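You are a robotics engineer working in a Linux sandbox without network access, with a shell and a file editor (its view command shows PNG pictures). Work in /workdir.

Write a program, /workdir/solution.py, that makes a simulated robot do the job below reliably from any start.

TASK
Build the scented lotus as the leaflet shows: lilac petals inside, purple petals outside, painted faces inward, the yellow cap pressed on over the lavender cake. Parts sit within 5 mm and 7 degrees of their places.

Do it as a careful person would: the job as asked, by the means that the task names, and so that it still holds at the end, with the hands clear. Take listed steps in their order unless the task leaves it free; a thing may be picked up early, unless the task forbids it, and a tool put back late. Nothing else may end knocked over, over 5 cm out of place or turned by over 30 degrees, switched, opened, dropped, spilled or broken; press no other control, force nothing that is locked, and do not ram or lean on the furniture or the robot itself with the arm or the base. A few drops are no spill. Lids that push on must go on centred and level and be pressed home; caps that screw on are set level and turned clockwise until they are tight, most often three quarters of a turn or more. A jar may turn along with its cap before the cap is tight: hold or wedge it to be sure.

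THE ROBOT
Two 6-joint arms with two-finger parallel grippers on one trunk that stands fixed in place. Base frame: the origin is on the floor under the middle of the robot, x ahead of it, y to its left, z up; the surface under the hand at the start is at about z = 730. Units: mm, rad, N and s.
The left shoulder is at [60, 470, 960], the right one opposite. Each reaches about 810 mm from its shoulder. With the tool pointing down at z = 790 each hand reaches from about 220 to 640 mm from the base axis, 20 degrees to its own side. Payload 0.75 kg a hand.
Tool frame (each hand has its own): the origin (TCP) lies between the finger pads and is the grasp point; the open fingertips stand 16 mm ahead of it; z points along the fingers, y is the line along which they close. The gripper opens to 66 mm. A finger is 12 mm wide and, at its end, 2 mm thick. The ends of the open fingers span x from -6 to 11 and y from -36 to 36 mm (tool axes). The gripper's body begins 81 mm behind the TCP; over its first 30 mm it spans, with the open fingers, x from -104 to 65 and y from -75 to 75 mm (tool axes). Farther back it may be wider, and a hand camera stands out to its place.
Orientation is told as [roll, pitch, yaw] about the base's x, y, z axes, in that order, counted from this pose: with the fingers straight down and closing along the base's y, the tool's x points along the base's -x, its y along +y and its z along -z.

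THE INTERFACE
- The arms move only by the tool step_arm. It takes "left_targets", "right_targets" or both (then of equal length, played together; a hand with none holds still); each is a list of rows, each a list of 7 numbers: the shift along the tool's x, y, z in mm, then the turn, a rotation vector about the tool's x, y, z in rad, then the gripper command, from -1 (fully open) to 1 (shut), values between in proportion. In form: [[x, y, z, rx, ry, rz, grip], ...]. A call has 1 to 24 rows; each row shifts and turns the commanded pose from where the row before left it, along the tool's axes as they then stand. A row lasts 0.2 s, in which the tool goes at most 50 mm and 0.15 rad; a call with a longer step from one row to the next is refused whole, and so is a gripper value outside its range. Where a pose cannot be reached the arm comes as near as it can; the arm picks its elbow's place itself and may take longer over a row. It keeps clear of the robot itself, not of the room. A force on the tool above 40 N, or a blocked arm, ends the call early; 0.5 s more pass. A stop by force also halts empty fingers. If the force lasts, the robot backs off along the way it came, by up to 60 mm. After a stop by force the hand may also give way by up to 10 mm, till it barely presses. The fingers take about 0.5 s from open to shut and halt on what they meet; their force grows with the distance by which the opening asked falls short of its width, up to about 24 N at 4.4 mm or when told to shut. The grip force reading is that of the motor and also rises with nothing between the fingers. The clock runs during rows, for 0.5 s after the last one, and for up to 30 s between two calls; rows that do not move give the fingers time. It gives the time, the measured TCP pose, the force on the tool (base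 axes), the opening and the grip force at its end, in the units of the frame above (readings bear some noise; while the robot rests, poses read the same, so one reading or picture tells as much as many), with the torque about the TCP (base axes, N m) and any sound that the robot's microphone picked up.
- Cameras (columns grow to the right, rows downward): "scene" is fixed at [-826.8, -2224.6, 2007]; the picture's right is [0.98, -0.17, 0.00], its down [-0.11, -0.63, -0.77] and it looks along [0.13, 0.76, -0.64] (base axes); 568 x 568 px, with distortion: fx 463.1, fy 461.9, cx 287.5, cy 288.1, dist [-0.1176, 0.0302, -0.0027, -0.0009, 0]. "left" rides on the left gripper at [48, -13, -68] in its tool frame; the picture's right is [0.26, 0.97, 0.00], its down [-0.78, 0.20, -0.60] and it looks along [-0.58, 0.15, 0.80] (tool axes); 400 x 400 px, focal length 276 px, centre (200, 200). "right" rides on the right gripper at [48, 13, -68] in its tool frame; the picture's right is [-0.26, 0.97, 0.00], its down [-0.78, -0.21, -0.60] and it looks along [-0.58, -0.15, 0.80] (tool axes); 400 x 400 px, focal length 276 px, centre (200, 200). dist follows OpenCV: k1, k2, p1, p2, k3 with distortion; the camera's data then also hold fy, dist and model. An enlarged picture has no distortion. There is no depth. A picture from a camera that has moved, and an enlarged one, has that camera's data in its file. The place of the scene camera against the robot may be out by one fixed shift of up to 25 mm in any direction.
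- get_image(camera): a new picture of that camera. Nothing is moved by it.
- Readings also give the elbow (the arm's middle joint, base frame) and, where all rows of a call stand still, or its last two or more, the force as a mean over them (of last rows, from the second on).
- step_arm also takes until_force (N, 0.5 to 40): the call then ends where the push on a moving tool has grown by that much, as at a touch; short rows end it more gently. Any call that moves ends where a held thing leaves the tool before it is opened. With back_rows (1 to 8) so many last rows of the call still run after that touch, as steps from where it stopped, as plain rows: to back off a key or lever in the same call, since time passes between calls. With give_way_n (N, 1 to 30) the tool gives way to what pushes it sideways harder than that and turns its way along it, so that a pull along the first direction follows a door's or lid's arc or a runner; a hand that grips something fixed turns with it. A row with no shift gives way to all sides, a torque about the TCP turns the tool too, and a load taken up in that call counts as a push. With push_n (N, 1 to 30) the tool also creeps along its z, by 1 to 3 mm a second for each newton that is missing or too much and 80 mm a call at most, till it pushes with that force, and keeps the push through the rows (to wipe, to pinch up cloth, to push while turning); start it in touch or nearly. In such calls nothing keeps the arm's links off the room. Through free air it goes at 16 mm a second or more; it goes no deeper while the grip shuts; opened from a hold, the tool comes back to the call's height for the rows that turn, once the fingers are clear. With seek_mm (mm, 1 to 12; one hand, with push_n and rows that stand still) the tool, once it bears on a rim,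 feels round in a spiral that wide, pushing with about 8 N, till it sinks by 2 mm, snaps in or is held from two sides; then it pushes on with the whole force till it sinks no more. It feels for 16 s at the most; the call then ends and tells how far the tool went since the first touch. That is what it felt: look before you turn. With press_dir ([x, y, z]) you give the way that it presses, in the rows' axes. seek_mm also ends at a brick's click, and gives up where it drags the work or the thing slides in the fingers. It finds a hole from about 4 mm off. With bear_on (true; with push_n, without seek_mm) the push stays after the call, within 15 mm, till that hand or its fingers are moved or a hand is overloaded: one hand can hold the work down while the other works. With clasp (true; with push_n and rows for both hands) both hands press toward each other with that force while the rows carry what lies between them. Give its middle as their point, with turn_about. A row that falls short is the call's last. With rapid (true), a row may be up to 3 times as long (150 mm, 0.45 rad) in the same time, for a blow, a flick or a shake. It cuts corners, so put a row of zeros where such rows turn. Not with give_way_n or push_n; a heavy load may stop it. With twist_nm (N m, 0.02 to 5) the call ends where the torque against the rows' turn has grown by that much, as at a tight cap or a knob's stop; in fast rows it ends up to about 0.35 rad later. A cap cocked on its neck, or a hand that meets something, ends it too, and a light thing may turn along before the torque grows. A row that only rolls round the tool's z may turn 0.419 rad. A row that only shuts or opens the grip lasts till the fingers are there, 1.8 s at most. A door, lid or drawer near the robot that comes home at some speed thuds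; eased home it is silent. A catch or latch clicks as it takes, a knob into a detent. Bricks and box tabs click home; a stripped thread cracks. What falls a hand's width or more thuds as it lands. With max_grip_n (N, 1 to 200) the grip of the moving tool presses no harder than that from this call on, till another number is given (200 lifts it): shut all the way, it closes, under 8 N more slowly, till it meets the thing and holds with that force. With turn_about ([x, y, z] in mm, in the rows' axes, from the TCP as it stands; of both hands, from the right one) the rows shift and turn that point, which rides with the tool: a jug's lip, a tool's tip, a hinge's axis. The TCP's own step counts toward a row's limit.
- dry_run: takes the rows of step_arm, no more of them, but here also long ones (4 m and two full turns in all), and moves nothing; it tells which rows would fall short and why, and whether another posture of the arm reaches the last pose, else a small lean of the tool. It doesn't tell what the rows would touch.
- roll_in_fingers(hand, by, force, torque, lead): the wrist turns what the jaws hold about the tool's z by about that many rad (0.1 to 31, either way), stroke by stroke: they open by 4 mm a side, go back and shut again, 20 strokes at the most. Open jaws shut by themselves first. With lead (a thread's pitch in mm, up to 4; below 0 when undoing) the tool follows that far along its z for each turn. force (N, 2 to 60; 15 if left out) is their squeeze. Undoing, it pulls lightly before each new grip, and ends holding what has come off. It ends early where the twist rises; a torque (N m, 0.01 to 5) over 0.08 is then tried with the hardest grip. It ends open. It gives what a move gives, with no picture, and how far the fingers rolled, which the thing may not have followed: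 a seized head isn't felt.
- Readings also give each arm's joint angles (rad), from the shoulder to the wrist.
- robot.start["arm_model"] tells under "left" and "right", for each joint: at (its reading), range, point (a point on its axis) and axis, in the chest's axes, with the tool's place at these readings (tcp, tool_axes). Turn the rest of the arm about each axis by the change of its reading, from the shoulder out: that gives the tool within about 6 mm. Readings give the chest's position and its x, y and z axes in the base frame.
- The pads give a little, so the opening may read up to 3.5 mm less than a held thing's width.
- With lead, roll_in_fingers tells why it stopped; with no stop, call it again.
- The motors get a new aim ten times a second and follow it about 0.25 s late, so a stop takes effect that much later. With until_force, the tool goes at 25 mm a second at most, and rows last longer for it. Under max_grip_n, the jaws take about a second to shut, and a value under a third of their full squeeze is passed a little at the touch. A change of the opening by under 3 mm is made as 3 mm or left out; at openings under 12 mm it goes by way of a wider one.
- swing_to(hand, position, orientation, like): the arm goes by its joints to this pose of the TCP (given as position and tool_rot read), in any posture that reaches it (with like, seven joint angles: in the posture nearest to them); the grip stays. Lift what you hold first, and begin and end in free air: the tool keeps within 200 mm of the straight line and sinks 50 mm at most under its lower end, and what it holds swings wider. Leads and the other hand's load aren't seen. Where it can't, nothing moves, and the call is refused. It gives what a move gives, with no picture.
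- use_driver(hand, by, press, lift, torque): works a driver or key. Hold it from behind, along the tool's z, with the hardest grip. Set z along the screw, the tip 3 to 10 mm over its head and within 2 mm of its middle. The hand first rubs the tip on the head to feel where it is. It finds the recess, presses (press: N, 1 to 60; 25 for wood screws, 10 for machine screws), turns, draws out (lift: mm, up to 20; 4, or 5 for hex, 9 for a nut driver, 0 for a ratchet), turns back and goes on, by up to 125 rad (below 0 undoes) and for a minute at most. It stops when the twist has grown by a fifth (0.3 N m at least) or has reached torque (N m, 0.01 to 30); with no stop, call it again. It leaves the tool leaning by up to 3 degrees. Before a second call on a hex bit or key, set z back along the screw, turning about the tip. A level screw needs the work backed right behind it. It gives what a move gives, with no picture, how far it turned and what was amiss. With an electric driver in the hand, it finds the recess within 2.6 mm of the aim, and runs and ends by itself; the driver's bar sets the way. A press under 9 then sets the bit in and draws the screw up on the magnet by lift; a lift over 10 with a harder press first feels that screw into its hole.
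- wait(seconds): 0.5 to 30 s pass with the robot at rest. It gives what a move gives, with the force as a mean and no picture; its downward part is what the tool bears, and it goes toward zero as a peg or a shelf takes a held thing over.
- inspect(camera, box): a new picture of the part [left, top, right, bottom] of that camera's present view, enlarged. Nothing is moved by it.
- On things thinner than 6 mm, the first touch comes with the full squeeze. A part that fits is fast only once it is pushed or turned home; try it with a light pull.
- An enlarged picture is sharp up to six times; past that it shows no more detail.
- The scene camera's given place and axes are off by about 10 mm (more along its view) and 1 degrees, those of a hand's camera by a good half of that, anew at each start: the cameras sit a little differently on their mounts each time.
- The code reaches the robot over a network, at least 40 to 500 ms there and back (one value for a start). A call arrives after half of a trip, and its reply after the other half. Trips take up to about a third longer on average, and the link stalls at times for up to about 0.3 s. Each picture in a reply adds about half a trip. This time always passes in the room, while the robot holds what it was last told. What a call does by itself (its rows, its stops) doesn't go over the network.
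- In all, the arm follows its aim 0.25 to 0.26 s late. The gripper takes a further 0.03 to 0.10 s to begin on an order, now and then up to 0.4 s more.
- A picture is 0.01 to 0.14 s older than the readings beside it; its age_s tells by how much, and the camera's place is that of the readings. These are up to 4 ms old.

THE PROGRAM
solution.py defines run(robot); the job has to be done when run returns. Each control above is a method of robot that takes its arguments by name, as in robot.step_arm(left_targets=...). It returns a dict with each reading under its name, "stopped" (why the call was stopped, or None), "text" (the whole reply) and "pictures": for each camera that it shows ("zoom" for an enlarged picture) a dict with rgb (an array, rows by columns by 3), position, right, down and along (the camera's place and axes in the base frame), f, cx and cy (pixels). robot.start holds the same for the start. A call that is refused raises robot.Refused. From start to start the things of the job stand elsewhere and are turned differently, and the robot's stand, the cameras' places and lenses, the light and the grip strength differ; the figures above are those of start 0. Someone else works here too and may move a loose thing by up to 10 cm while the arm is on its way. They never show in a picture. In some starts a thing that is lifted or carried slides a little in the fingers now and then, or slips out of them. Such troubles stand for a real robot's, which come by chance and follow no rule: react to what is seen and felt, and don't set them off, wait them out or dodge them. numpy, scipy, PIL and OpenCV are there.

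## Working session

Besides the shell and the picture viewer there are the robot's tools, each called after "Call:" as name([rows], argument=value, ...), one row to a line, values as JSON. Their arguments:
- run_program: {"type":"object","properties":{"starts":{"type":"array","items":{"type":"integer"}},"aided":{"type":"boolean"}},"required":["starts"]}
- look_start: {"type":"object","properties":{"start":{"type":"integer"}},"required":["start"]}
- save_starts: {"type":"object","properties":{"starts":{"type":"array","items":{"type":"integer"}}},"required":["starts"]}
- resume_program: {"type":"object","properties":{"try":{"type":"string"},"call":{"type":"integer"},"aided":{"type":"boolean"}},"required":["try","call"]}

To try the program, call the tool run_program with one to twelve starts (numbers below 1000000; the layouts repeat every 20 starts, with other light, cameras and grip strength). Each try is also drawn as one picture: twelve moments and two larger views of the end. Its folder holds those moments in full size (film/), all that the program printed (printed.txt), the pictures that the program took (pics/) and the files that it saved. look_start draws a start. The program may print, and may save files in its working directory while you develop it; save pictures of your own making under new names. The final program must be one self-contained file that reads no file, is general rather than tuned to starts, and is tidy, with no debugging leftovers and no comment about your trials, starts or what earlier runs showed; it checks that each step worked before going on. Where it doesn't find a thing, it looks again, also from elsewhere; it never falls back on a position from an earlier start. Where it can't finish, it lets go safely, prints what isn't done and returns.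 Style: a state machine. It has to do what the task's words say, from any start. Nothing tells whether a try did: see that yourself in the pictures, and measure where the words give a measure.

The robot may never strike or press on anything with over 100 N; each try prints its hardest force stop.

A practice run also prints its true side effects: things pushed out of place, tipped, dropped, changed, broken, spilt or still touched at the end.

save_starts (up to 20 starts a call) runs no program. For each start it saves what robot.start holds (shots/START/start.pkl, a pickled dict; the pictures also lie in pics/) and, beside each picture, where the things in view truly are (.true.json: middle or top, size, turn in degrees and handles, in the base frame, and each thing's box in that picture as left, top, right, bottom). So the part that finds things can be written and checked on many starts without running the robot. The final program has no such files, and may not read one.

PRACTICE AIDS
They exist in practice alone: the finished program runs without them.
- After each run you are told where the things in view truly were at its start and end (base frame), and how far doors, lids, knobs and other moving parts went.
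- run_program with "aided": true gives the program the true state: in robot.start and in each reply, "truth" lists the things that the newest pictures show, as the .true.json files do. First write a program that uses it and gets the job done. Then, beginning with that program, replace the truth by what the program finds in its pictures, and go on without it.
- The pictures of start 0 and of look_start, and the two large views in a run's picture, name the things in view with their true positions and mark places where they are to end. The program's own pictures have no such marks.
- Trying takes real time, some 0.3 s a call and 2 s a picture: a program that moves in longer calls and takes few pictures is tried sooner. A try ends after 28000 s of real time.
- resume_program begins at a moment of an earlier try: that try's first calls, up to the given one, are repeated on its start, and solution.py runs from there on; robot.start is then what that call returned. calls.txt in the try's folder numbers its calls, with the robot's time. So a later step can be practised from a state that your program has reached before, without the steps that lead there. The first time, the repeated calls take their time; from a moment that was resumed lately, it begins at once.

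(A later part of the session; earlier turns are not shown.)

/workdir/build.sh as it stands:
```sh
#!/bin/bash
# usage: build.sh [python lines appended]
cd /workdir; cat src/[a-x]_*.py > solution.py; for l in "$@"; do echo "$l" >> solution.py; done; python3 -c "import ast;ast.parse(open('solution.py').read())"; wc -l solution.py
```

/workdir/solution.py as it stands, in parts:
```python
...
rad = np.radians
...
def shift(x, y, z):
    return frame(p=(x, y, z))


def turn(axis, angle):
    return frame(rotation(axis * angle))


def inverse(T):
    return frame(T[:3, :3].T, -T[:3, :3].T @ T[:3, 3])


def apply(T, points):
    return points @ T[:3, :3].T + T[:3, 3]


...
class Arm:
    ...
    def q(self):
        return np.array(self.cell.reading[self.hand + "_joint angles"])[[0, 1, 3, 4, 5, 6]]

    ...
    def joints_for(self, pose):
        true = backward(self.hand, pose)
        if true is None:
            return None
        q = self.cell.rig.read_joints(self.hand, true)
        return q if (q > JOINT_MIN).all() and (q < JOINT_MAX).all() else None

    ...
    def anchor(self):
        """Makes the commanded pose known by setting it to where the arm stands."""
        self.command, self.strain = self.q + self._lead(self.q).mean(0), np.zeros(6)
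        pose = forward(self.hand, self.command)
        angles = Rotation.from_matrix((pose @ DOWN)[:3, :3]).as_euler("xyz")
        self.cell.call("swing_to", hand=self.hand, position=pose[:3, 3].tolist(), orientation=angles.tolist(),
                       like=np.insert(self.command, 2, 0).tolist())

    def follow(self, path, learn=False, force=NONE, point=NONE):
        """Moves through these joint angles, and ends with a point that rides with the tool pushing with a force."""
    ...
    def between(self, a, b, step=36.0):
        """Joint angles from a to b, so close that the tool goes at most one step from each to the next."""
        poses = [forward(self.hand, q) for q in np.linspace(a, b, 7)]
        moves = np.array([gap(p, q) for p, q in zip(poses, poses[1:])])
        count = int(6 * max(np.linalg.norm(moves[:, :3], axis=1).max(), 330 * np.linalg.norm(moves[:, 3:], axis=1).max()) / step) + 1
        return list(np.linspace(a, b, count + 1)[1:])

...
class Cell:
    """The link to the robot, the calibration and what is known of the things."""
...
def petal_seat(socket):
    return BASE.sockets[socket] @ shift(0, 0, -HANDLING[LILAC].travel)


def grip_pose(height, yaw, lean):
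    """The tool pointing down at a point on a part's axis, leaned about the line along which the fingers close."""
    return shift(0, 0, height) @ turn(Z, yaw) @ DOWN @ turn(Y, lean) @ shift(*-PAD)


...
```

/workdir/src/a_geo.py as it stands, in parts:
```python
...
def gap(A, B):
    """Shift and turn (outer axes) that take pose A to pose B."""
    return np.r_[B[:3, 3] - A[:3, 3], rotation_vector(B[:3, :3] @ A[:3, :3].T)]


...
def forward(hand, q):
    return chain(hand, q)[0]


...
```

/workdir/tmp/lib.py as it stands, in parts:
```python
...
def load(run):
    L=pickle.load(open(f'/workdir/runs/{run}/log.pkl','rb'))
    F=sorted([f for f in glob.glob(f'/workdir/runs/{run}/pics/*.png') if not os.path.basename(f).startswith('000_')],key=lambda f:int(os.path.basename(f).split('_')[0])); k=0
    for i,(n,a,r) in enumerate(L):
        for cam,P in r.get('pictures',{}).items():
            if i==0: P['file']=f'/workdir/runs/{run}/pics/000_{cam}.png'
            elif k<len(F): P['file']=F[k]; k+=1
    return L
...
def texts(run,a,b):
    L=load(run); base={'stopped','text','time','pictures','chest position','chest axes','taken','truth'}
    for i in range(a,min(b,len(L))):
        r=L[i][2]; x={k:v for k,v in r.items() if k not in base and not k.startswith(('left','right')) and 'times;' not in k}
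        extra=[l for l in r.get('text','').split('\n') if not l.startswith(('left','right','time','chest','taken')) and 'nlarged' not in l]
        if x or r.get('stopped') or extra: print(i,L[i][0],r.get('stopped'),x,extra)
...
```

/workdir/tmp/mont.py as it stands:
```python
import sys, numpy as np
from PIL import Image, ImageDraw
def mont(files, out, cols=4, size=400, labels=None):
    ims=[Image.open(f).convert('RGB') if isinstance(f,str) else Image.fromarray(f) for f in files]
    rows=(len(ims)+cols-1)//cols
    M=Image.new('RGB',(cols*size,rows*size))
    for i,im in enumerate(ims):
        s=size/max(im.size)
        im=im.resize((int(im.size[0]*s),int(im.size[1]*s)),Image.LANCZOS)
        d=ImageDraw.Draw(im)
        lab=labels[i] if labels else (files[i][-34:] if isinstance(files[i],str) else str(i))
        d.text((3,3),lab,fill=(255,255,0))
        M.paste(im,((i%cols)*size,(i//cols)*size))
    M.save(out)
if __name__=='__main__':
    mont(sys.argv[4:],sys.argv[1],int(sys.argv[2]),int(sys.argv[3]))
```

View /workdir/runs/013_start6/film.png

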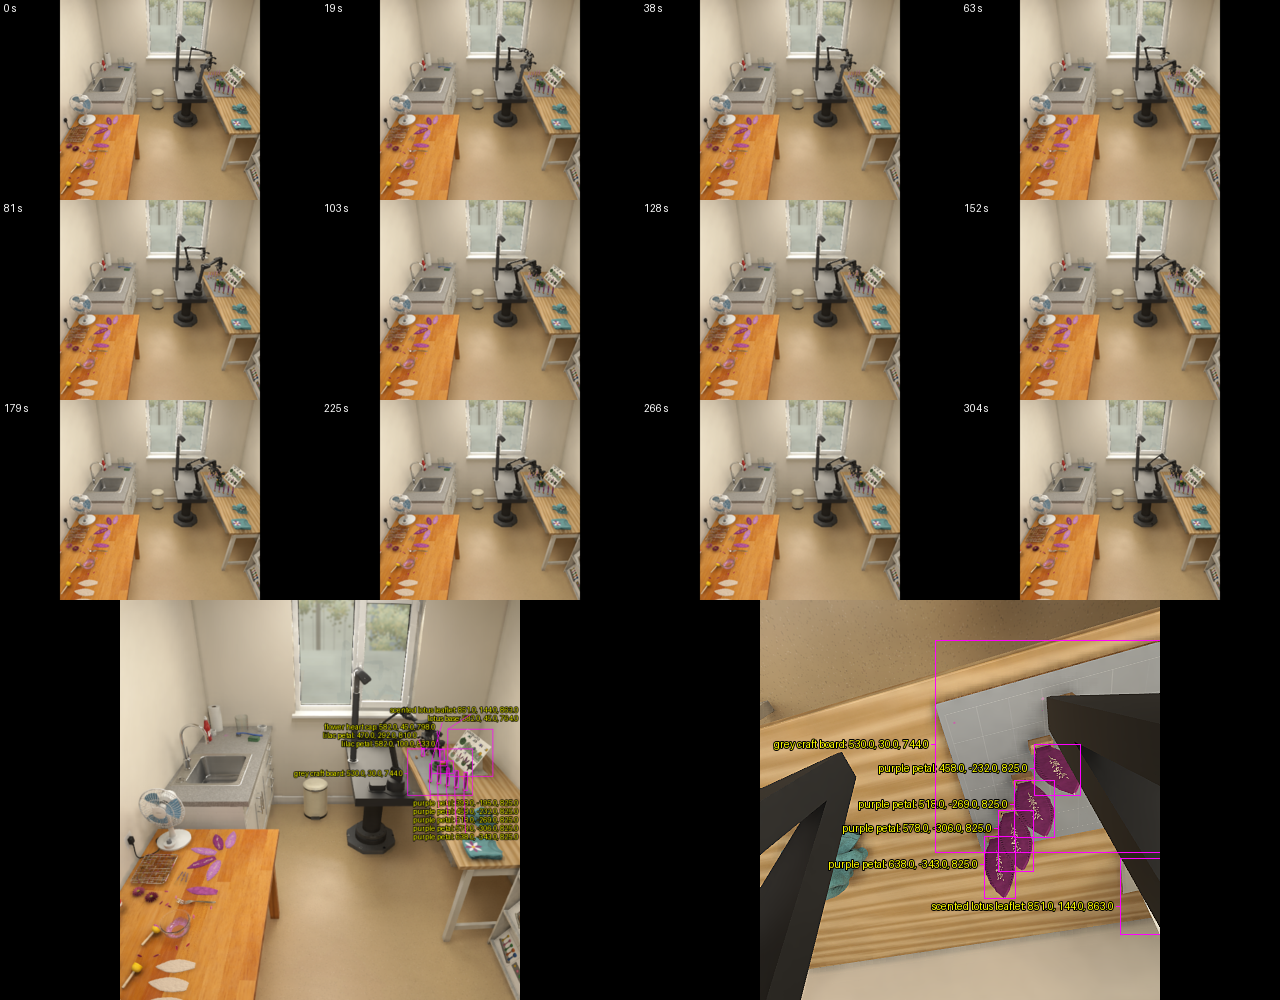

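```bash
cd /workdir; tail -60 runs/013_start6/trace.txt; cat runs/013_start6/printed.txt | tail; cat shots/0/pics/000_left.true.json | head -60
```

```text
107 grip 45.60 19.10
108 == carry yellow cap t=198
109 == align yellow cap t=202
111 held 0 0 0.77 182 [-1.2  0.  -1.   0.1 -0.7 -0. ]
111 base left 0.77 500 [-0.1 -0.5 -0.6  0.1  0.1  0.1]
111 offset [ 0.9  2.8 22.1] [-0.4  0.4] -60.08
118 held 0 0 0.78 182 [-0.   0.  -0.   0.1 -0.1 -0. ]
118 base left 0.75 443 [ 0.3 -0.1 -0.4  0.1  0.2  0.1]
118 offset [-0.9  0.3  9.2] [0.1 0.3] -59.75
122 == insert yellow cap t=215
123 push 0.00 [-0.4 -0.2  3.6] [-10.3   8.5   4.5] 45.60 None
124 push 0.00 [ 1.  -1.1  3. ] [ 1.3 -2.1  7.2] 45.60 None
125 push 4.00 [ 1.8 -1.1  2.7] [ 3.  -2.4 11.7] 45.60 None
126 push 8.00 [ 0.8 -1.6  2. ] [ 0.9  0.8 13.1] 45.60 snap
127 relaxed [ 1.5 -1.1  2.8]
127 == release yellow cap t=222
129 == check yellow cap t=225
132 base left 0.76 694 [ 0.5  0.   0.3 -0.  -0.1 -0.1]
132 placed 0.84 186 [ 0.5 -0.6  2.4 -0.7 -0.3  0. ]
132 == choose yellow cap t=227
132 == plan lilac petal t=227
132 grasp left [ 0. -0. -1.] 0.00 0.00 0.65
132 == approach lilac petal t=227
135 loose 0.73 143 [-2.  -1.2  0.9 -1.7  1.9  5.5]
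135 == take lilac petal t=234
137 grip 2.80 33.40
138 == carry lilac petal t=241
140 == align lilac petal t=248
142 held 0 0 0.70 216 [ 0.6  0.4  6.1  0.1 -0.  -0. ]
142 base left 0.74 648 [-1.3 -1.2  0.   0.  -0.1  0. ]
142 offset [ 1.5 -2.7 30.1] [-0.4  0. ] 0.27
149 held 0 0 0.71 217 [-0.3  0.1  1.2 -0.1 -0.2  0.3]
149 base left 0.73 589 [-0.1  0.5 -0.5 -0.   0.1  0. ]
149 offset [-0.   0.1 24.1] [-0.1  0.4] -0.66
152 == insert lilac petal t=260
153 push 0.00 [ 1.8 -0.1 19.5] [ 0.1 -0.8  1.6] 2.80 None
154 push 0.00 [-2.9 -0.6 16.2] [15.6 -2.2  6.4] 2.80 None
155 push 0.00 [-1.  -0.2  9.7] [-6.  -0.5  0.9] 2.80 None
156 push 0.00 [-1.5 -1.   3.3] [14.4 -2.6  4.5] 2.80 None
157 push 0.00 [ 0.5 -1.1 -3.6] [13.9 -2.1  6.7] 2.80 None
158 push 0.00 [-1.  -0.4 -3.8] [19.8 -2.6  6.6] 2.80 None
159 push 4.00 [-1.   0.1 -2.7] [-16.3   1.4  -1.5] 2.80 None
160 push 8.00 [-0.5  0.  -4.2] [ 6.3 -1.1 13.1] 2.80 None
161 push 8.00 [-1.  -1.  -3.2] [-15.5   0.5   1.7] 2.80 None
162 push 12.00 [ 0.3 -0.6 -3.1] [-13.7  -0.1   3.4] 2.80 None
163 relaxed [ 0.5 -0.1 -2.8]
163 == release lilac petal t=274
164 pulled [-0.2 -0.6  1.2] [-11.2   0.5  -4.2]
166 held 0 0 0.63 212 [-2.2  0.9  1.  -0.7 -1.6  0.6]
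166 base left 0.71 448 [ 0.4 -0.4 -0.1  0.   0.1 -0. ]
166 pulled, seen [ 1.3 -2.9 -0.1]
170 == check lilac petal t=284
173 base left 0.69 1174 [-0.   0.3  0.3 -0.  -0.1 -0. ]
173 placed 0.66 178 [ 1.   0.5 -6.2  2.4  1.9  2.9]
173 == choose lilac petal t=285
173 == turn_base lilac petal t=285
173 stroke left 5 [ 0.4 -0.  -0.9] [-0.9  0.  -0.4] -71.97 3.10
176 base left 0.71 429 [-0.7 -0.1 -1.3 -0.   0.2  0. ]
178 socket grip 30.00
183 base left 0.26 453 [ 5.3  2.5 -4.3  0.1 -0.2  5.2]
Setback: the base is not where it was
last: 183 base left 0.26 453 [ 5.3  2.5 -4.3  0.1 -0.2  5.2] built 4
{"time_s": 0.0, "things": [{"name": "scent cup", "centre": [455.0, 189.0, 752.0], "size": [42.0, 42.0, 26.0], "yaw": 164.0, "tilt": 0, "foot_top_z": [739.0, 765.0], "box": [134, 92, 164, 125]}, {"name": "lavender cake", "centre": [514.0, 219.0, 754.0], "size": [30.0, 30.0, 30.0], "yaw": 73.0, "tilt": 0, "foot_top_z": [739.0, 769.0], "box": [153, 137, 173, 162]}, {"name": "lilac petal", "centre": [308.0, 255.0, 810.0], "size": [43.0, 4.0, 134.0], "yaw": -90.0, "tilt": 2, "foot_top_z": [743.0, 877.0], "box": [203, 0, 245, 22]}, {"name": "lilac petal", "centre": [368.0, 292.0, 810.0], "size": [43.0, 4.0, 134.0], "yaw": -90.0, "tilt": 2, "foot_top_z": [743.0, 877.0], "box": [222, 59, 258, 102]}, {"name": "lilac petal", "centre": [428.0, 329.0, 810.0], "size": [43.0, 4.0, 134.0], "yaw": -90.0, "tilt": 2, "foot_top_z": [743.0, 877.0], "box": [236, 110, 268, 160]}, {"name": "lilac petal", "centre": [488.0, 366.0, 810.0], "size": [43.0, 4.0, 134.0], "yaw": -90.0, "tilt": 2, "foot_top_z": [743.0, 877.0], "box": [247, 153, 276, 205]}, {"name": "lilac petal", "centre": [548.0, 403.0, 810.0], "size": [43.0, 4.0, 134.0], "yaw": -90.0, "tilt": 2, "foot_top_z": [743.0, 877.0], "box": [256, 194, 283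, 240]}, {"name": "purple petal", "centre": [301.0, -195.0, 825.0], "size": [54.0, 4.0, 164.0], "yaw": -90.0, "tilt": 3, "foot_top_z": [743.0, 907.0]}, {"name": "purple petal", "centre": [361.0, -232.0, 825.0], "size": [54.0, 4.0, 164.0], "yaw": -90.0, "tilt": 3, "foot_top_z": [743.0, 907.0]}, {"name": "purple petal", "centre": [421.0, -269.0, 825.0], "size": [54.0, 4.0, 164.0], "yaw": -90.0, "tilt": 3, "foot_top_z": [743.0, 907.0]}, {"name": "purple petal", "centre": [481.0, -306.0, 825.0], "size": [54.0, 4.0, 164.0], "yaw": -90.0, "tilt": 3, "foot_top_z": [743.0, 907.0]}, {"name": "purple petal", "centre": [541.0, -343.0, 825.0], "size": [54.0, 4.0, 164.0], "yaw": -90.0, "tilt": 3, "foot_top_z": [743.0, 907.0]}, {"name": "flower heart cap", "centre": [329.0, -321.0, 754.0], "size": [47.0, 47.0, 30.0], "yaw": -47.0, "tilt": 0, "foot_top_z": [739.0, 769.0]}, {"name": "lotus base", "centre": [465.0, 30.0, 764.0], "size": [184.0, 184.0, 50.0], "yaw": -90.0, "tilt": 0, "foot_top_z": [739.0, 789.0], "box": [0, 10, 105, 141]}, {"name": "grey craft board", "centre": [430.0, 30.0, 744.0], "size": [820.0, 340.0, 29.0], "yaw": -90.0, "tilt": 0, "foot_top_z": [730.0, 759.0], "box": [0, 0, 378, 204]}]}
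```

```bash
cd /workdir; cat > tmp/s1.py <<'E'
exec(open('/workdir/tmp/lib.py').read())
for run in ('013_start6','013_start0'):
    M=pickle.load(open(f'runs/{run}/moves.pkl','rb')); L=load(run)
    for m in M:
        if m['state']=='turn_base':
            h=m['hand']; r=L[m['n']][2]
            print(run,m['n'],len(m['path']),'err',gap(forward(h,m['path'][-1]),forward(h,m['q1']))*[1,1,1,57,57,57],'dq',(m['q1']-m['path'][-1])*1000,'F',r[h+'_wrist_force'],r[h+'_torque'],r[h+'_grip_width'])
    texts(run,len(L)-8,len(L))
E
python3 tmp/s1.py; tail -12 runs/013_start0/trace.txt
```

```text
013_start6 175 15 err [ 2.43  0.6  -0.11 -0.02  0.03 -0.11] dq [-4.52  3.77 -7.09  2.93  0.69 -8.33] F [-6.9, 9.2, 1.2] [0.17, 0.16, 0.09] 45.9
013_start6 177 5 err [ 0.7  -0.38  0.24 -0.12 -0.21 -0.03] dq [-0.09  0.01  0.23 -2.78 -3.89  1.87] F [-8.1, 9.9, 2.9] [0.17, 0.12, 0.07] 45.9
013_start6 180 24 err [-0.74  0.74  0.33 -0.38  0.41  1.24] dq [-1.18 -5.72 11.12  5.41 -7.09 17.76] F [-13.4, 7.8, 2.9] [0.16, -0.55, 0.61] 32.8
013_start6 182 4 err [ 0.43  1.08  1.75  0.27 -0.02 -0.21] dq [-1.09 -1.77 -4.02 -5.22  8.61 -0.73] F [8.9, -7.0, -2.9] [-0.13, -0.16, 0.11] 45.6
013_start0 166 13 err [-1.13 -0.12  1.41 -0.04  0.3   0.1 ] dq [ 0.02  0.17 -4.72  3.63  8.52  2.32] F [4.3, -4.2, 2.5] [-0.03, -0.17, 0.04] 65.9
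013_start0 168 16 err [-0.48 -0.56 -0.46  0.    0.07 -0.24] dq [-0.16 -1.71  4.82  0.44 -2.56  3.79] F [-8.0, -8.0, 1.9] [-0.13, 0.1, 0.05] 45.7
013_start0 170 6 err [ 1.24  0.79  0.4   0.06 -0.05 -0.2 ] dq [-0.46  3.6  -8.4  -0.79  3.29  3.76] F [-7.8, -8.4, 1.2] [-0.13, 0.07, 0.02] 45.7
172 step_arm stopped in row 16 (right hand): the held thing left the tool; the commanded pose is now the measured one {'stopped in row 16 (right hand)': 'the held thing left the tool; the commanded pose is now the measured one'} ['stopped in row 16 (right hand): the held thing left the tool; the commanded pose is now the measured one']
156 pulled [-0.4 -0.5  2.7] [-1.6  0.8 -5.7]
158 held 0 0 0.65 218 [-2.9  1.3  2.9 -0.9 -1.8  0.6]
158 base left 0.75 571 [-0.4 -0.9 -1.1 -0.1  0.1 -0.2]
158 pulled, seen [ 1.3 -4.1 -0.4]
162 == check lilac petal t=281
165 base left 0.69 1168 [ 0.8 -0.   0.5 -0.2 -0.   0.1]
165 placed 0.62 156 [1.  0.2 0.8 1.6 1.  1.3]
165 == choose lilac petal t=282
165 == turn_base lilac petal t=282
165 stroke right 7 [ 0.1  0.2 -1. ] [-0.3 -0.9 -0.2] -71.97 2.83
169 base right 0.75 558 [ 1.2  0.3 -0.7 -0.   0.1 -0.1]
171 socket grip 29.90
```

```bash
cd /workdir; cat > tmp/s2.py <<'E'
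exec(open('/workdir/tmp/lib.py').read())
for run in ('013_start6','013_start0'):
    M=pickle.load(open(f'runs/{run}/moves.pkl','rb')); L=load(run)
    for m in M:
        if m['state'] in('take','align'):
            h=m['hand']
            print(m['n'],m['state'],h[0],len(m['path']),'want',np.round((m['path'][-1]-m['q0'])*1000).astype(int),'err',np.round((m['q1']-m['path'][-1])*1000,1),'lead',np.round((m['c1']-m['q1'])*1000,1),'xyz',gap(forward(h,m['path'][-1]),forward(h,m['q1']))[:3].round(1))
E
python3 tmp/s2.py | cut -c1-220 | head -120
```

```text
47 take l 5 want [ -22  -35  203    1 -173   32] err [ -2.7   4.9 -10.7   5.7   4.4  -1.2] lead [ -0.  -55.4   8.8  -0.9  -6.1   5.2] xyz [ 1.  -0.3 -0.2]
49 take l 7 want [  0 -53  -5  -1  56 -17] err [-0.  -1.5 -7.2 -0.8 -3.9 -0.4] lead [ -0.  -48.5  -9.6  -7.1   9.8  -3.1] xyz [ 2.5 -1.4  2.1]
54 align l 3 want [  1  10  21  -1 -45 -18] err [-0.4 10.7 -7.7  0.6 15.   2.4] lead [  3.3 -17.7   8.8   2.3 -22.1  -5.9] xyz [-2.1  1.3 -5.3]
55 align l 2 want [  0 -11   8   0 -15  -2] err [ 0.   1.7 -0.7  2.   5.  -6.6] lead [  2.9 -55.9   1.8   0.3 -12.1   3.1] xyz [-1.1  0.2 -1.1]
56 align l 2 want [ 0 -2  0 -3 -5  7] err [ 0.  -0.3  8.  -3.4 -4.  -2.6] lead [  2.9 -54.1  -6.8  -1.4  -3.8   6.6] xyz [-0.6  1.3 -2.6]
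57 align l 2 want [ 0  0 -7  3  4  3] err [ 0.  -1.  -4.7  0.6  8.   0.4] lead [  2.9 -53.1 -10.3   6.2  -5.    4. ] xyz [-0.3 -0.2  1.8]
58 align l 2 want [ 0  1  5  0 -8  0] err [ 2.  -0.3  9.3  2.  -5.   4. ] lead [ 0.9 -6.7 -8.1  4.2 -2.2 -0. ] xyz [-2.  -0.3 -2.8]
61 align l 2 want [ -4  16 -36   5  22  -4] err [ 0.9 -4.6 14.6  0.1 -7.3  4.5] lead [ -3.6  -2.5 -28.9   6.6   9.1  -7. ] xyz [-1.5  0.7 -1.8]
62 align l 2 want [  0   5 -15   0   7  -4] err [-2.  -2.6  9.6  0.  -5.3  2.5] lead [ -0.8  -3.8 -25.4   6.6   8.1  -5.7] xyz [ 0.2  1.7 -1.5]
63 align l 2 want [  0   3 -10   0   5  -2] err [ 0.   7.4 -8.4  2.   3.7  2.5] lead [ -0.8 -13.4  -8.8   4.6  -0.1  -6.1] xyz [-0.1 -0.5 -2. ]
64 align l 2 want [ 0 -7  8 -2 -4 -2] err [ 0.   2.4 -2.4 -6.9  1.7 -1.5] lead [ -0.8 -56.9   2.2   2.6  -8.2  -2.4] xyz [ 0.5  0.9 -1.1]
79 take l 5 want [  22  136 -128  -10  -13   23] err [-1.2  4.  -3.4  0.9 -3.4 -4. ] lead [  4.1 -10.9 -12.5  -4.3  -3.2   8.4] xyz [ 1.2  0.4 -1.1]
80 take l 2 want [ 0 -4  3  0  3  4] err [  0.    4.   -3.4 -12.    5.6   7. ] lead [  2.9 -58.2   3.7   8.7  -2.4  -2.6] xyz [-0.4  1.5 -2.2]
81 take l 2 want [ 0 -4  3 11 -6 -7] err [ 1.   2.  -5.4 -3.1  3.6  5. ] lead [  1.9 -56.8   6.2   9.7 -10.2  -8.7] xyz [ 0.3 -0.6  0.3]
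83 take l 7 want [  0 -54  -7 -21  57  29] err [  0.    0.1 -12.3  -4.3   5.9  -1.3] lead [  1.9 -54.5  -3.7   1.1  -3.7   4.6] xyz [ 2.3 -0.4  3.8]
87 align l 3 want [  4  13  19  -7 -36  13] err [-3.1  0.6  1.7  3.5  4.5 -7.5] lead [  6.   -7.6   0.2  -8.3 -12.6  10.8] xyz [ 0.1  2.1 -1.5]
88 align l 2 want [ 3  0 -2 -4 -5  8] err [-1.1  5.  -5.3 -3.5 -2.5 -4.5] lead [  4.  -12.6 -10.5  -1.3  -5.6   7.8] xyz [ 1.6  0.1 -1. ]
89 align l 2 want [ 0 -6  5  3  2  5] err [ 0.  -3.4  6.7  6.5  4.5  2.5] lead [  3.1 -51.8  -4.8  -0.4  -2.7   1.5] xyz [-2.1  0.7 -0.8]
90 align l 2 want [ 0  3 -7 -7 -5 -2] err [ 0.   3.6 -5.3  1.5  0.5 -7.5] lead [  3.1 -10.6  -9.7  -5.8  -8.2   3.1] xyz [ 0.4 -0.7 -0.4]
106 take l 5 want [ 42  95 -30  18 -73   1] err [-0.6 -2.5  5.  -4.5  1.4 -2.8] lead [  3.6  -4.  -20.2  11.3  -5.5   6.3] xyz [-1.1  1.4 -0.3]
108 take l 7 want [  0 -59   1 -16  50  34] err [ 1.   1.6 -9.6 -9.4  6.5  3.9] lead [  2.1 -53.9  -5.5   7.6  -3.4  -0.3] xyz [1.1 0.2 1.2]
112 align l 3 want [  5  32 -24  -6   1  11] err [-2.4 -3.7 10.2  0.7 -7.7 -8.8] lead [  5.5  -3.9 -24.5  -4.1   1.7  12.4] xyz [ 0.6  1.7 -0.7]
113 align l 2 want [  2   4 -10   0   8   9] err [-2.4  0.3  3.2  0.  -0.7 -7.8] lead [  5.5  -7.9 -17.5  -3.4   2.1  11.4] xyz [ 0.5  1.7 -1.4]
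114 align l 2 want [ 2  0 -3  0  0  8] err [-0.4  3.  -3.8 -7.   7.  -3.8] lead [  3.9 -10.9 -11.    3.6  -5.5   8.6] xyz [ 0.2  1.4 -1.3]
115 align l 2 want [ 0 -3  4  6 -6  4] err [ 0.  -3.7  7.2  3.7  1.3  1.2] lead [  3.5 -51.4  -6.5   2.2  -8.6   4.2] xyz [-1.5  0.5 -0.3]
116 align l 2 want [ 0  4 -7 -4 -1  0] err [ 0.  -3.7 10.2  3.7 -7.7  0. ] lead [  3.5  -4.  -24.4  -7.1   0.2   4.2] xyz [-0.7  0.1 -0.6]
119 align l 2 want [  0   6 -16  -6  12   2] err [ 0.  -2.1  9.   1.5 -8.8 -1.9] lead [  3.5  -5.  -24.7  -5.5  10.3   7.1] xyz [-0.3  0.2 -1.2]
120 align l 2 want [ 0  2 -9 -1  9  2] err [ 0.  -1.1  9.   1.5 -8.8 -1.9] lead [  3.5  -5.6 -26.1  -5.7  11.6   7.4] xyz [-0.4  0.3 -1.9]
121 align l 2 want [ 0  0 -9 -1  9  2] err [ 0.   2.  -3.  -3.5  4.2 -1.9] lead [  3.5  -8.6 -15.4  -0.9  -0.1   7.7] xyz [ 0.   0.6 -0.6]
122 align l 2 want [ 0  0  3  4 -4  2] err [ 0.   2.   6.   6.5 -8.8  3.1] lead [  3.5 -10.6  -6.4  -1.2   2.5   3. ] xyz [-0.6 -0.5 -2.7]
136 take l 10 want [   7  164  118    2 -282  101] err [ 3.5  3.8 -8.1 -0.1  7.   6.3] lead [-0.  -6.1  5.1  3.9 -9.1 -0.7] xyz [ 0.3 -1.8  0.3]
138 take l 7 want [  0 -64 -26   0  89   0] err [-2.  -6.2 -7.3  0.3  6.5  2.6] lead [  2.  -35.  -11.7  -0.4  -1.4   3. ] xyz [ 2.2 -0.5  4.3]
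143 align l 1 want [  4   5   2  -1 -14   0] err [-1.5  7.5  0.2 -1.7  8.6 -0.3] lead [  5.  -13.   -2.3  -3.3 -12.2   3.9] xyz [-0.9  2.6 -5. ]
144 align l 2 want [ 1 -7  0  2 -9  0] err [  0.5   7.5 -10.    5.3  11.6   0. ] lead [  3.  -59.4   7.7  -1.7 -15.2   3.9] xyz [-1.3 -0.5 -1.7]
145 align l 2 want [  0  -7  10  -5 -12   0] err [ 0.   0.5 -8.8 -1.7  4.6  2. ] lead [  3.  -53.5   6.7  -3.3  -9.7   1.9] xyz [ 1.  -0.5  2.5]
146 align l 2 want [ 0  0  9  2 -5 -2] err [ 0.  -3.  -4.8  1.3 -0.4 -3.3] lead [  3.  -50.1   4.    1.5  -5.4  -0.1] xyz [ 0.9 -1.2  3.5]
147 align l 2 want [ 0  3  5 -1  0  3] err [ 0.   4.5 -1.8 -1.7 -1.  -3.3] lead [  3.  -10.    1.7  -3.1  -4.4   8.8] xyz [ 0.4  0.1 -2.1]
150 align l 2 want [-3 -9  7  8  0  6] err [-3.7  3.6 -7.2  2.3  5.  -0.7] lead [  0.9 -56.6   7.4   0.3  -9.4   6.8] xyz [1.5 1.1 0. ]
151 align l 2 want [ 4 -4  7 -2 -6  0] err [-1.7  3.6 -7.2  1.3  6.7  2. ] lead [  5.1 -57.1   8.5  -5.8 -12.4   4.2] xyz [ 0.6  0.6 -0. ]
152 align l 2 want [ 2 -4  7 -1 -7 -1] err [-1.7  1.6 -7.2  1.3  6.7 -2.7] lead [  5.4 -55.7   9.6  -6.  -13.4  -0.1] xyz [0.7 0.5 1.2]
42 take l 5 want [ -4 116 -24  -5 -85   5] err [ 0.4 -0.9 -4.9 -3.7 -0.2  0.3] lead [ -3.1  -3.7 -10.8  -2.4  -5.1   3.7] xyz [ 1.9 -1.   1.7]
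43 take l 2 want [0 0 5 4 0 0] err [-2.   2.  -3.9  3.3  0.   2. ] lead [-0.7 -6.6  3.9  2.6 -5.1  1.7] xyz [ 1.2 -0.2  0. ]
45 take l 7 want [  0 -66  -8   6  74  -8] err [-0.  -2.4 -4.7 -2.6  1.4  3.6] lead [ -0.7 -43.8 -11.    8.    2.6  -7.1] xyz [ 1.7 -0.8  2.4]
49 align l 3 want [  6  13  17 -31 -38  19] err [-1.1  2.9 -3.5 -3.8  1.  -2.5] lead [ 4.  -8.9  4.1 -1.8 -6.2  6.5] xyz [ 1.2  0.7 -0.7]
50 align l 2 want [ 0 -3  3  4  0  2] err [ 0.  -1.1  1.5  5.2 -1.  -0.5] lead [  2.9 -50.7  -0.9   0.6  -4.2   4.5] xyz [-0.7 -0.7  0.3]
53 align l 2 want [  0  10 -20  -2  17   0] err [ 2.   1.7 -0.5 -3.6 -0.4  2. ] lead [  0.9  -7.8 -15.2  -1.9   4.4   2.1] xyz [-0.4 -0.3 -0.9]
54 align l 2 want [-3 -2  0  4  0 -2] err [ 1.2  0.7 -3.   2.4  7.  -1.6] lead [ -3.9 -52.4 -12.2   2.7  -2.9  -1.9] xyz [-1.3 -0.3  0.4]
55 align l 2 want [ 0  0  4 -2 -7  2] err [-1.  -4.  -0.5 -1.6  1.6  2.4] lead [ -1.9 -47.8   0.9  -3.3  -6.7   1.6] xyz [0.9 0.3 2.5]
56 align l 2 want [ 0  3  0  2 -2 -2] err [ 0.  -1.3  0.  -1.6 -2.4  0.4] lead [-1.9 -5.1  0.4  6.3 -3.  -3.7] xyz [ 0.7 -0.2  0.8]
71 take l 5 want [  1 101 -13   1 -83   1] err [  2.    4.5 -10.6  -4.7   3.8   1.6] lead [ 0.9 -9.5 -5.  -0.2 -8.9  2.1] xyz [ 1.9 -1.4  0.5]
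72 take l 2 want [-2 -4 11  5 -4 -2] err [-0.   2.5 -9.6 -2.7  3.8 -1.4] lead [ -2.8 -51.   10.1   7.4  -8.9  -1.9] xyz [ 2.2 -0.7  1.3]
73 take l 2 want [ 0 -2 10  3 -4  1] err [ 0.   0.5 -9.6 -0.7  3.8 -0.4] lead [ -2.8 -49.4  11.5   5.8  -9.5   4.1] xyz [ 2.4 -1.2  2.3]
74 take l 2 want [ 0  0 10  0 -4  0] err [ 0.   0.  -3.6  0.   0.8  4. ] lead [ -2.8 -49.    7.    5.2  -7.   -0.2] xyz [ 1.  -0.6  1. ]
76 take l 7 want [  0 -59 -12   0  71   1] err [  0.    2.2 -12.    0.4  12.   -0.6] lead [  0.2 -50.1  -3.6   1.8  -8.    2.4] xyz [ 1.3 -0.8  2. ]
80 align l 3 want [  1   0  39   5 -48  -1] err [ -1.3   0.2 -10.9   4.1   8.6  -3.6] lead [  4.2 -14.4  14.8   1.  -15.1   0.5] xyz [ 0.8 -0.8  3.2]
81 align l 2 want [ 1  0 11 -4 -9  4] err [-1.3  0.  10.1  0.1 -6.4 -1.6] lead [  4.2 -14.4  -6.2  -5.3  -0.1   5.4] xyz [-0.4  1.5 -3.1]
82 align l 2 want [  1   0 -10   0   6   2] err [ 0.7  2.  -8.9 -1.   7.6 -1.6] lead [  2.4 -16.4  -6.7  -4.2  -3.6   5.7] xyz [ 0.2 -0.6  1.4]
83 align l 2 want [ 0 -2  9  0 -8  2] err [ 0.   0.2 -8.9 -5.   7.6  0.4] lead [  2.4 -52.   11.3   0.8 -13.1   3.9] xyz [1.2 0.1 2.5]
84 align l 2 want [ 0  0  9  6 -8  0] err [ 0.   0.  -8.9 -0.9  7.6  0. ] lead [  2.4 -51.8  12.7   6.  -14.3   3.9] xyz [ 0.7 -0.5  2.6]
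87 align l 2 want [  0   0  11   1 -11   0] err [ 0.  -1.  -4.4 -1.5  7.2  0. ] lead [  2.4 -50.8   9.5   6.7 -15.    3.9] xyz [0.1 0.3 1.8]
103 take r 5 want [  49  126   24   88 -139  -67] err [  1.1   2.  -10.4  -6.1   1.1   2. ] lead [ 1.8 -4.3  9.5 12.8 -3.8 -5.5] xyz [3.6 0.8 0.6]
104 take r 2 want [ 0 -2 10  6  0 -2] err [ 4.  -9.  -8.4 -6.1 -2.   4. ] lead [ -2.2 -32.2   7.5  12.8  -0.7  -7.5] xyz [4.9 1.9 3.6]
105 take r 2 want [-5  9  8  6  0 -4] err [ 1.1  0.  -1.4  7.9 -5.  -8. ] lead [-3.8 -2.3  1.8 -0.3  4.3  3.9] xyz [1.6 1.3 0.2]
106 take r 2 want [ 0  0  1 -8  6  8] err [-1.   3.  -1.4 -4.1 -0.9  4. ] lead [-1.9 -5.3  2.  -0.9  6.3 -0. ] xyz [ 0.3 -0.8 -0.9]
108 take r 7 want [  0 -99  -3 -57  89  76] err [ -1.   -4.2 -12.8  -6.1   6.2   6.2] lead [ -1.9 -33.4  -3.4   1.8  -0.8  -2.8] xyz [4.8 0.8 3.3]
113 align r 2 want [  0  33 -35   1  11   5] err [ 2.3  1.8  1.9 -0.7  0.6  5.2] lead [ -0.3  -8.5 -17.1   2.9   2.9  -1.8] xyz [-1.6  0.2 -1.8]
114 align r 2 want [-2 -2 -2  0  0 -5] err [-1.7 -5.2 -1.1  0.  -3.   0.2] lead [ -1.2 -46.8 -14.1   2.9   5.9  -3.1] xyz [1.9 0.5 4. ]
115 align r 2 want [2 5 0 0 2 0] err [  0.3   8.8 -12.    0.    9.6  -5. ] lead [  2.6 -15.5  -2.1   2.9  -6.1   2.1] xyz [-0.3  0.1 -1.9]
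131 take l 10 want [   1  207   94    3 -303   47] err [ 5.2 -1.3  0.5  3.6  3.   1. ] lead [ -3.2  -0.1   4.5   1.9 -10.6   3.2] xyz [-2.  -1.3  0.4]
132 take l 2 want [-5  1  0 -4 -3  0] err [-0.8  0.7  1.  -0.4 -2.  -2. ] lead [-2.1 -2.1  3.5 -4.8 -5.6  5.2] xyz [ 0.1  0.3 -0.4]
134 take l 7 want [  0 -79 -26   0 105   0] err [-1.  -3.2 -5.  -5.   3.5  0.1] lead [ -1.1 -33.3  -9.7   0.3   0.1   3.1] xyz [ 2.  -0.2  2.2]
139 align l 3 want [  1  22  -3   7 -27  -4] err [-0.6 -0.6 -4.   6.5 -4.1 -3.4] lead [  1.   -4.1 -10.2  -1.1  -4.7   0.3] xyz [ 0.8 -2.   1.7]
140 align l 2 want [ 0  0  4 -6  4  3] err [ 0.   2.   6.  -4.5  4.9  5.6] lead [ 1.  -6.7 -0.1 -0.8 -2.2 -1.4] xyz [-1.4  2.8 -3.1]
141 align l 2 want [ 0 -1 -6  5 -5 -6] err [-2.  -0.6 -2.   9.5  0.9 -7.4] lead [  3.  -46.9 -12.2  -4.1  -9.7   4.3] xyz [-0.1 -0.7  0.9]
142 align l 2 want [ 3  0  2 -9  0  7] err [-2.6 -1.   5.   4.5 -7.  -5.4] lead [  5.6 -45.9  -0.   -9.1  -1.9   8.7] xyz [ 0.4  0.5 -0.8]
145 align l 2 want [  3   3 -16  -6  24   8] err [ 0.6 -0.5  0.1 -2.7 -0.9 -2.8] lead [  2.8  -4.2 -14.   -2.6   2.9   7. ] xyz [ 0.3 -0.1  0.3]
```

```bash
cd /workdir; cat > dev/id1.py <<'E'
def run(robot):
    import pickle
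    cell=Cell(robot); out=[]
    for hand,k in (('left',2),('right',7)):
        a=cell.arms[hand]; a.anchor()
        base=shift(440,30 if hand=='left' else -10,739+90)@turn(Z,rad(90 if hand=='left' else -30))
        seat=base@petal_seat(k); grip=grip_pose(59,rad(90),rad(-3))
        for yaw in (90,-90):
            grip=grip_pose(59,rad(yaw),rad(-3)); q=a.joints_for(seat@shift(0,0,25)@grip)
            if q is not None and abs(q[5])<2.2: break
        foot=apply(inverse(grip),np.zeros(3))
        home=a.q
        a.follow(a.between(a.q,q))
        def at(h,off=(0,0)): return a.joints_for(seat@shift(off[0],off[1],h)@grip)
        def err(h): return apply(inverse(seat)@forward(hand,a.q),foot)-[0,0,h]
        for rows in (3,8):
          for h in (28,28,28,26,24,22,22,20,16,8):
            a.follow([at(z,(0,3)) for z in np.linspace(h,45,4)[1:]])
            a.follow([at(z,(0,max(0,(z-33)/4))) for z in np.linspace(45,h,int((45-h)*rows/17)+1)[1:]])
            out.append((hand,rows,h,err(h),(a.q-at(h))*1000,(a.command-a.q)*1000))
        a.follow(a.between(a.q,home))
    open('id.txt','w').write('\n'.join(' '.join(map(_f,o)) for o in out)+'\n')
E
./build.sh; cat dev/id1.py >> solution.py
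```

```text
1745 solution.py
```

Call:
run_program(starts=[0,6])

```text
start 0: the program crashed; ended at 5 s after 2 calls; force stops 0; side effects: none; picture: runs/014_start0/film.png
truly, at the start (base frame, mm): scent cup middle [455.0, 189.0, 752.0], turned 164.0 degrees; lavender cake middle [514.0, 219.0, 754.0], turned 73.0 degrees; lilac petal middle [308.0, 255.0, 810.0], turned -90.0 degrees; lilac petal middle [368.0, 292.0, 810.0], turned -90.0 degrees; lilac petal middle [428.0, 329.0, 810.0], turned -90.0 degrees; lilac petal middle [488.0, 366.0, 810.0], turned -90.0 degrees; lilac petal middle [548.0, 403.0, 810.0], turned -90.0 degrees; purple petal middle [301.0, -195.0, 825.0], turned -90.0 degrees; purple petal middle [361.0, -232.0, 825.0], turned -90.0 degrees; purple petal middle [421.0, -269.0, 825.0], turned -90.0 degrees; purple petal middle [481.0, -306.0, 825.0], turned -90.0 degrees; purple petal middle [541.0, -343.0, 825.0], turned -90.0 degrees; flower heart cap middle [329.0, -321.0, 754.0], turned -47.0 degrees; lotus base middle [465.0, 30.0, 764.0], turned -90.0 degrees; grey craft board middle [430.0, 30.0, 744.0], turned -90.0 degrees
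truly, at the end (base frame, mm): scent cup middle [455.0, 189.0, 752.0], turned 164.0 degrees; lavender cake middle [514.0, 219.0, 754.0], turned 73.0 degrees; lilac petal middle [308.0, 255.0, 810.0], turned -90.0 degrees; lilac petal middle [368.0, 292.0, 810.0], turned -90.0 degrees; lilac petal middle [428.0, 329.0, 810.0], turned -90.0 degrees; lilac petal middle [488.0, 366.0, 810.0], turned -90.0 degrees; lilac petal middle [548.0, 403.0, 810.0], turned -90.0 degrees; purple petal middle [301.0, -195.0, 825.0], turned -90.0 degrees; purple petal middle [361.0, -232.0, 825.0], turned -90.0 degrees; purple petal middle [421.0, -269.0, 825.0], turned -90.0 degrees; purple petal middle [481.0, -306.0, 825.0], turned -90.0 degrees; purple petal middle [541.0, -343.0, 825.0], turned -90.0 degrees; flower heart cap middle [329.0, -321.0, 754.0], turned -47.0 degrees; lotus base middle [465.0, 30.0, 764.0], turned -90.0 degrees; grey craft board middle [430.0, 30.0, 744.0], turned -90.0 degrees; scented lotus leaflet middle [731.0, 67.0, 863.0], turned -87.0 degrees
Traceback (most recent call last):
  File "solution.py", line 1758, in run
    a.follow(a.between(a.q,q))
    ~~~~~~~~^^^^^^^^^^^^^^^^^^
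  File "solution.py", line 1731, in _logged
    MOVES.append(dict(n=len(G['rec'].log)-1,hand=a.hand,q0=q0,c0=c0,s0=s0,path=np.array(path),c1=a.command,q1=a.q,s1=a.strain,state=list(SNAP)[-1][1],trim=a.trim.copy(),load=a.load is not None))
                            ~^^^^^^^
KeyError: 'rec'

start 6: the program crashed; ended at 5 s after 2 calls; force stops 0; side effects: none; picture: runs/014_start6/film.png
truly, at the start (base frame, mm): scent cup middle [518.0, 260.0, 752.0], turned -35.0 degrees; lavender cake middle [654.0, 215.0, 754.0], turned -48.0 degrees; lilac petal middle [408.0, 255.0, 810.0], turned -90.0 degrees; lilac petal middle [468.0, 292.0, 810.0], turned -90.0 degrees; lilac petal middle [528.0, 329.0, 810.0], turned -90.0 degrees; lilac petal middle [588.0, 366.0, 810.0], turned -90.0 degrees; lilac petal middle [648.0, 403.0, 810.0], turned -90.0 degrees; purple petal middle [401.0, -195.0, 825.0], turned -90.0 degrees; purple petal middle [461.0, -232.0, 825.0], turned -90.0 degrees; purple petal middle [521.0, -269.0, 825.0], turned -90.0 degrees; purple petal middle [581.0, -306.0, 825.0], turned -90.0 degrees; purple petal middle [641.0, -343.0, 825.0], turned -90.0 degrees; flower heart cap middle [562.0, 186.0, 754.0], turned -30.0 degrees; grey craft board middle [530.0, 30.0, 744.0], turned -90.0 degrees; lotus base middle [565.0, 30.0, 764.0], turned -90.0 degrees
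truly, at the end (base frame, mm): scent cup middle [518.0, 260.0, 752.0], turned -35.0 degrees; lavender cake middle [654.0, 215.0, 754.0], turned -48.0 degrees; lilac petal middle [408.0, 255.0, 810.0], turned -90.0 degrees; lilac petal middle [468.0, 292.0, 810.0], turned -90.0 degrees; lilac petal middle [528.0, 329.0, 810.0], turned -90.0 degrees; lilac petal middle [588.0, 366.0, 810.0], turned -90.0 degrees; lilac petal middle [648.0, 403.0, 810.0], turned -90.0 degrees; purple petal middle [401.0, -195.0, 825.0], turned -90.0 degrees; purple petal middle [461.0, -232.0, 825.0], turned -90.0 degrees; purple petal middle [521.0, -269.0, 825.0], turned -90.0 degrees; purple petal middle [581.0, -306.0, 825.0], turned -90.0 degrees; purple petal middle [641.0, -343.0, 825.0], turned -90.0 degrees; flower heart cap middle [562.0, 186.0, 754.0], turned -30.0 degrees; grey craft board middle [530.0, 30.0, 744.0], turned -90.0 degrees; lotus base middle [565.0, 30.0, 764.0], turned -90.0 degrees
Traceback (most recent call last):
  File "solution.py", line 1758, in run
    a.follow(a.between(a.q,q))
    ~~~~~~~~^^^^^^^^^^^^^^^^^^
  File "solution.py", line 1731, in _logged
    MOVES.append(dict(n=len(G['rec'].log)-1,hand=a.hand,q0=q0,c0=c0,s0=s0,path=np.array(path),c1=a.command,q1=a.q,s1=a.strain,state=list(SNAP)[-1][1],trim=a.trim.copy(),load=a.load is not None))
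                            ~^^^^^^^
KeyError: 'rec'
```

```bash
cd /workdir; sed -i '1i Arm.follow=_follow' dev/id1.py; ./build.sh; cat dev/id1.py >> solution.py
```

```text
1745 solution.py
```

Call:
run_program(starts=[0,6])

```text
start 0: the program ran to its end; ended at 179 s after 86 calls; force stops 0; side effects: none; picture: runs/015_start0/film.png
truly, at the start (base frame, mm): scent cup middle [455.0, 189.0, 752.0], turned 164.0 degrees; lavender cake middle [514.0, 219.0, 754.0], turned 73.0 degrees; lilac petal middle [308.0, 255.0, 810.0], turned -90.0 degrees; lilac petal middle [368.0, 292.0, 810.0], turned -90.0 degrees; lilac petal middle [428.0, 329.0, 810.0], turned -90.0 degrees; lilac petal middle [488.0, 366.0, 810.0], turned -90.0 degrees; lilac petal middle [548.0, 403.0, 810.0], turned -90.0 degrees; purple petal middle [301.0, -195.0, 825.0], turned -90.0 degrees; purple petal middle [361.0, -232.0, 825.0], turned -90.0 degrees; purple petal middle [421.0, -269.0, 825.0], turned -90.0 degrees; purple petal middle [481.0, -306.0, 825.0], turned -90.0 degrees; purple petal middle [541.0, -343.0, 825.0], turned -90.0 degrees; flower heart cap middle [329.0, -321.0, 754.0], turned -47.0 degrees; lotus base middle [465.0, 30.0, 764.0], turned -90.0 degrees; grey craft board middle [430.0, 30.0, 744.0], turned -90.0 degrees
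truly, at the end (base frame, mm): scent cup middle [455.0, 189.0, 752.0], turned 164.0 degrees; lavender cake middle [514.0, 219.0, 754.0], turned 73.0 degrees; lilac petal middle [308.0, 255.0, 810.0], turned -90.0 degrees; lilac petal middle [368.0, 292.0, 810.0], turned -90.0 degrees; lilac petal middle [428.0, 329.0, 810.0], turned -90.0 degrees; lilac petal middle [488.0, 366.0, 810.0], turned -90.0 degrees; lilac petal middle [548.0, 403.0, 810.0], turned -90.0 degrees; purple petal middle [301.0, -195.0, 825.0], turned -90.0 degrees; purple petal middle [361.0, -232.0, 825.0], turned -90.0 degrees; purple petal middle [421.0, -269.0, 825.0], turned -90.0 degrees; purple petal middle [481.0, -306.0, 825.0], turned -90.0 degrees; purple petal middle [541.0, -343.0, 825.0], turned -90.0 degrees; flower heart cap middle [329.0, -321.0, 754.0], turned -47.0 degrees; lotus base middle [465.0, 30.0, 764.0], turned -90.0 degrees; grey craft board middle [430.0, 30.0, 744.0], turned -90.0 degrees

start 6: the program ran to its end; ended at 174 s after 86 calls; force stops 0; side effects: none; picture: runs/015_start6/film.png
truly, at the start (base frame, mm): scent cup middle [518.0, 260.0, 752.0], turned -35.0 degrees; lavender cake middle [654.0, 215.0, 754.0], turned -48.0 degrees; lilac petal middle [408.0, 255.0, 810.0], turned -90.0 degrees; lilac petal middle [468.0, 292.0, 810.0], turned -90.0 degrees; lilac petal middle [528.0, 329.0, 810.0], turned -90.0 degrees; lilac petal middle [588.0, 366.0, 810.0], turned -90.0 degrees; lilac petal middle [648.0, 403.0, 810.0], turned -90.0 degrees; purple petal middle [401.0, -195.0, 825.0], turned -90.0 degrees; purple petal middle [461.0, -232.0, 825.0], turned -90.0 degrees; purple petal middle [521.0, -269.0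, 825.0], turned -90.0 degrees; purple petal middle [581.0, -306.0, 825.0], turned -90.0 degrees; purple petal middle [641.0, -343.0, 825.0], turned -90.0 degrees; flower heart cap middle [562.0, 186.0, 754.0], turned -30.0 degrees; grey craft board middle [530.0, 30.0, 744.0], turned -90.0 degrees; lotus base middle [565.0, 30.0, 764.0], turned -90.0 degrees
truly, at the end (base frame, mm): scent cup middle [518.0, 260.0, 752.0], turned -35.0 degrees; lavender cake middle [654.0, 215.0, 754.0], turned -48.0 degrees; lilac petal middle [408.0, 255.0, 810.0], turned -90.0 degrees; lilac petal middle [468.0, 292.0, 810.0], turned -90.0 degrees; lilac petal middle [528.0, 329.0, 810.0], turned -90.0 degrees; lilac petal middle [588.0, 366.0, 810.0], turned -90.0 degrees; lilac petal middle [648.0, 403.0, 810.0], turned -90.0 degrees; purple petal middle [401.0, -195.0, 825.0], turned -90.0 degrees; purple petal middle [461.0, -232.0, 825.0], turned -90.0 degrees; purple petal middle [521.0, -269.0, 825.0], turned -90.0 degrees; purple petal middle [581.0, -306.0, 825.0], turned -90.0 degrees; purple petal middle [641.0, -343.0, 825.0], turned -90.0 degrees; flower heart cap middle [562.0, 186.0, 754.0], turned -30.0 degrees; grey craft board middle [530.0, 30.0, 744.0], turned -90.0 degrees; lotus base middle [565.0, 30.0, 764.0], turned -90.0 degrees
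```

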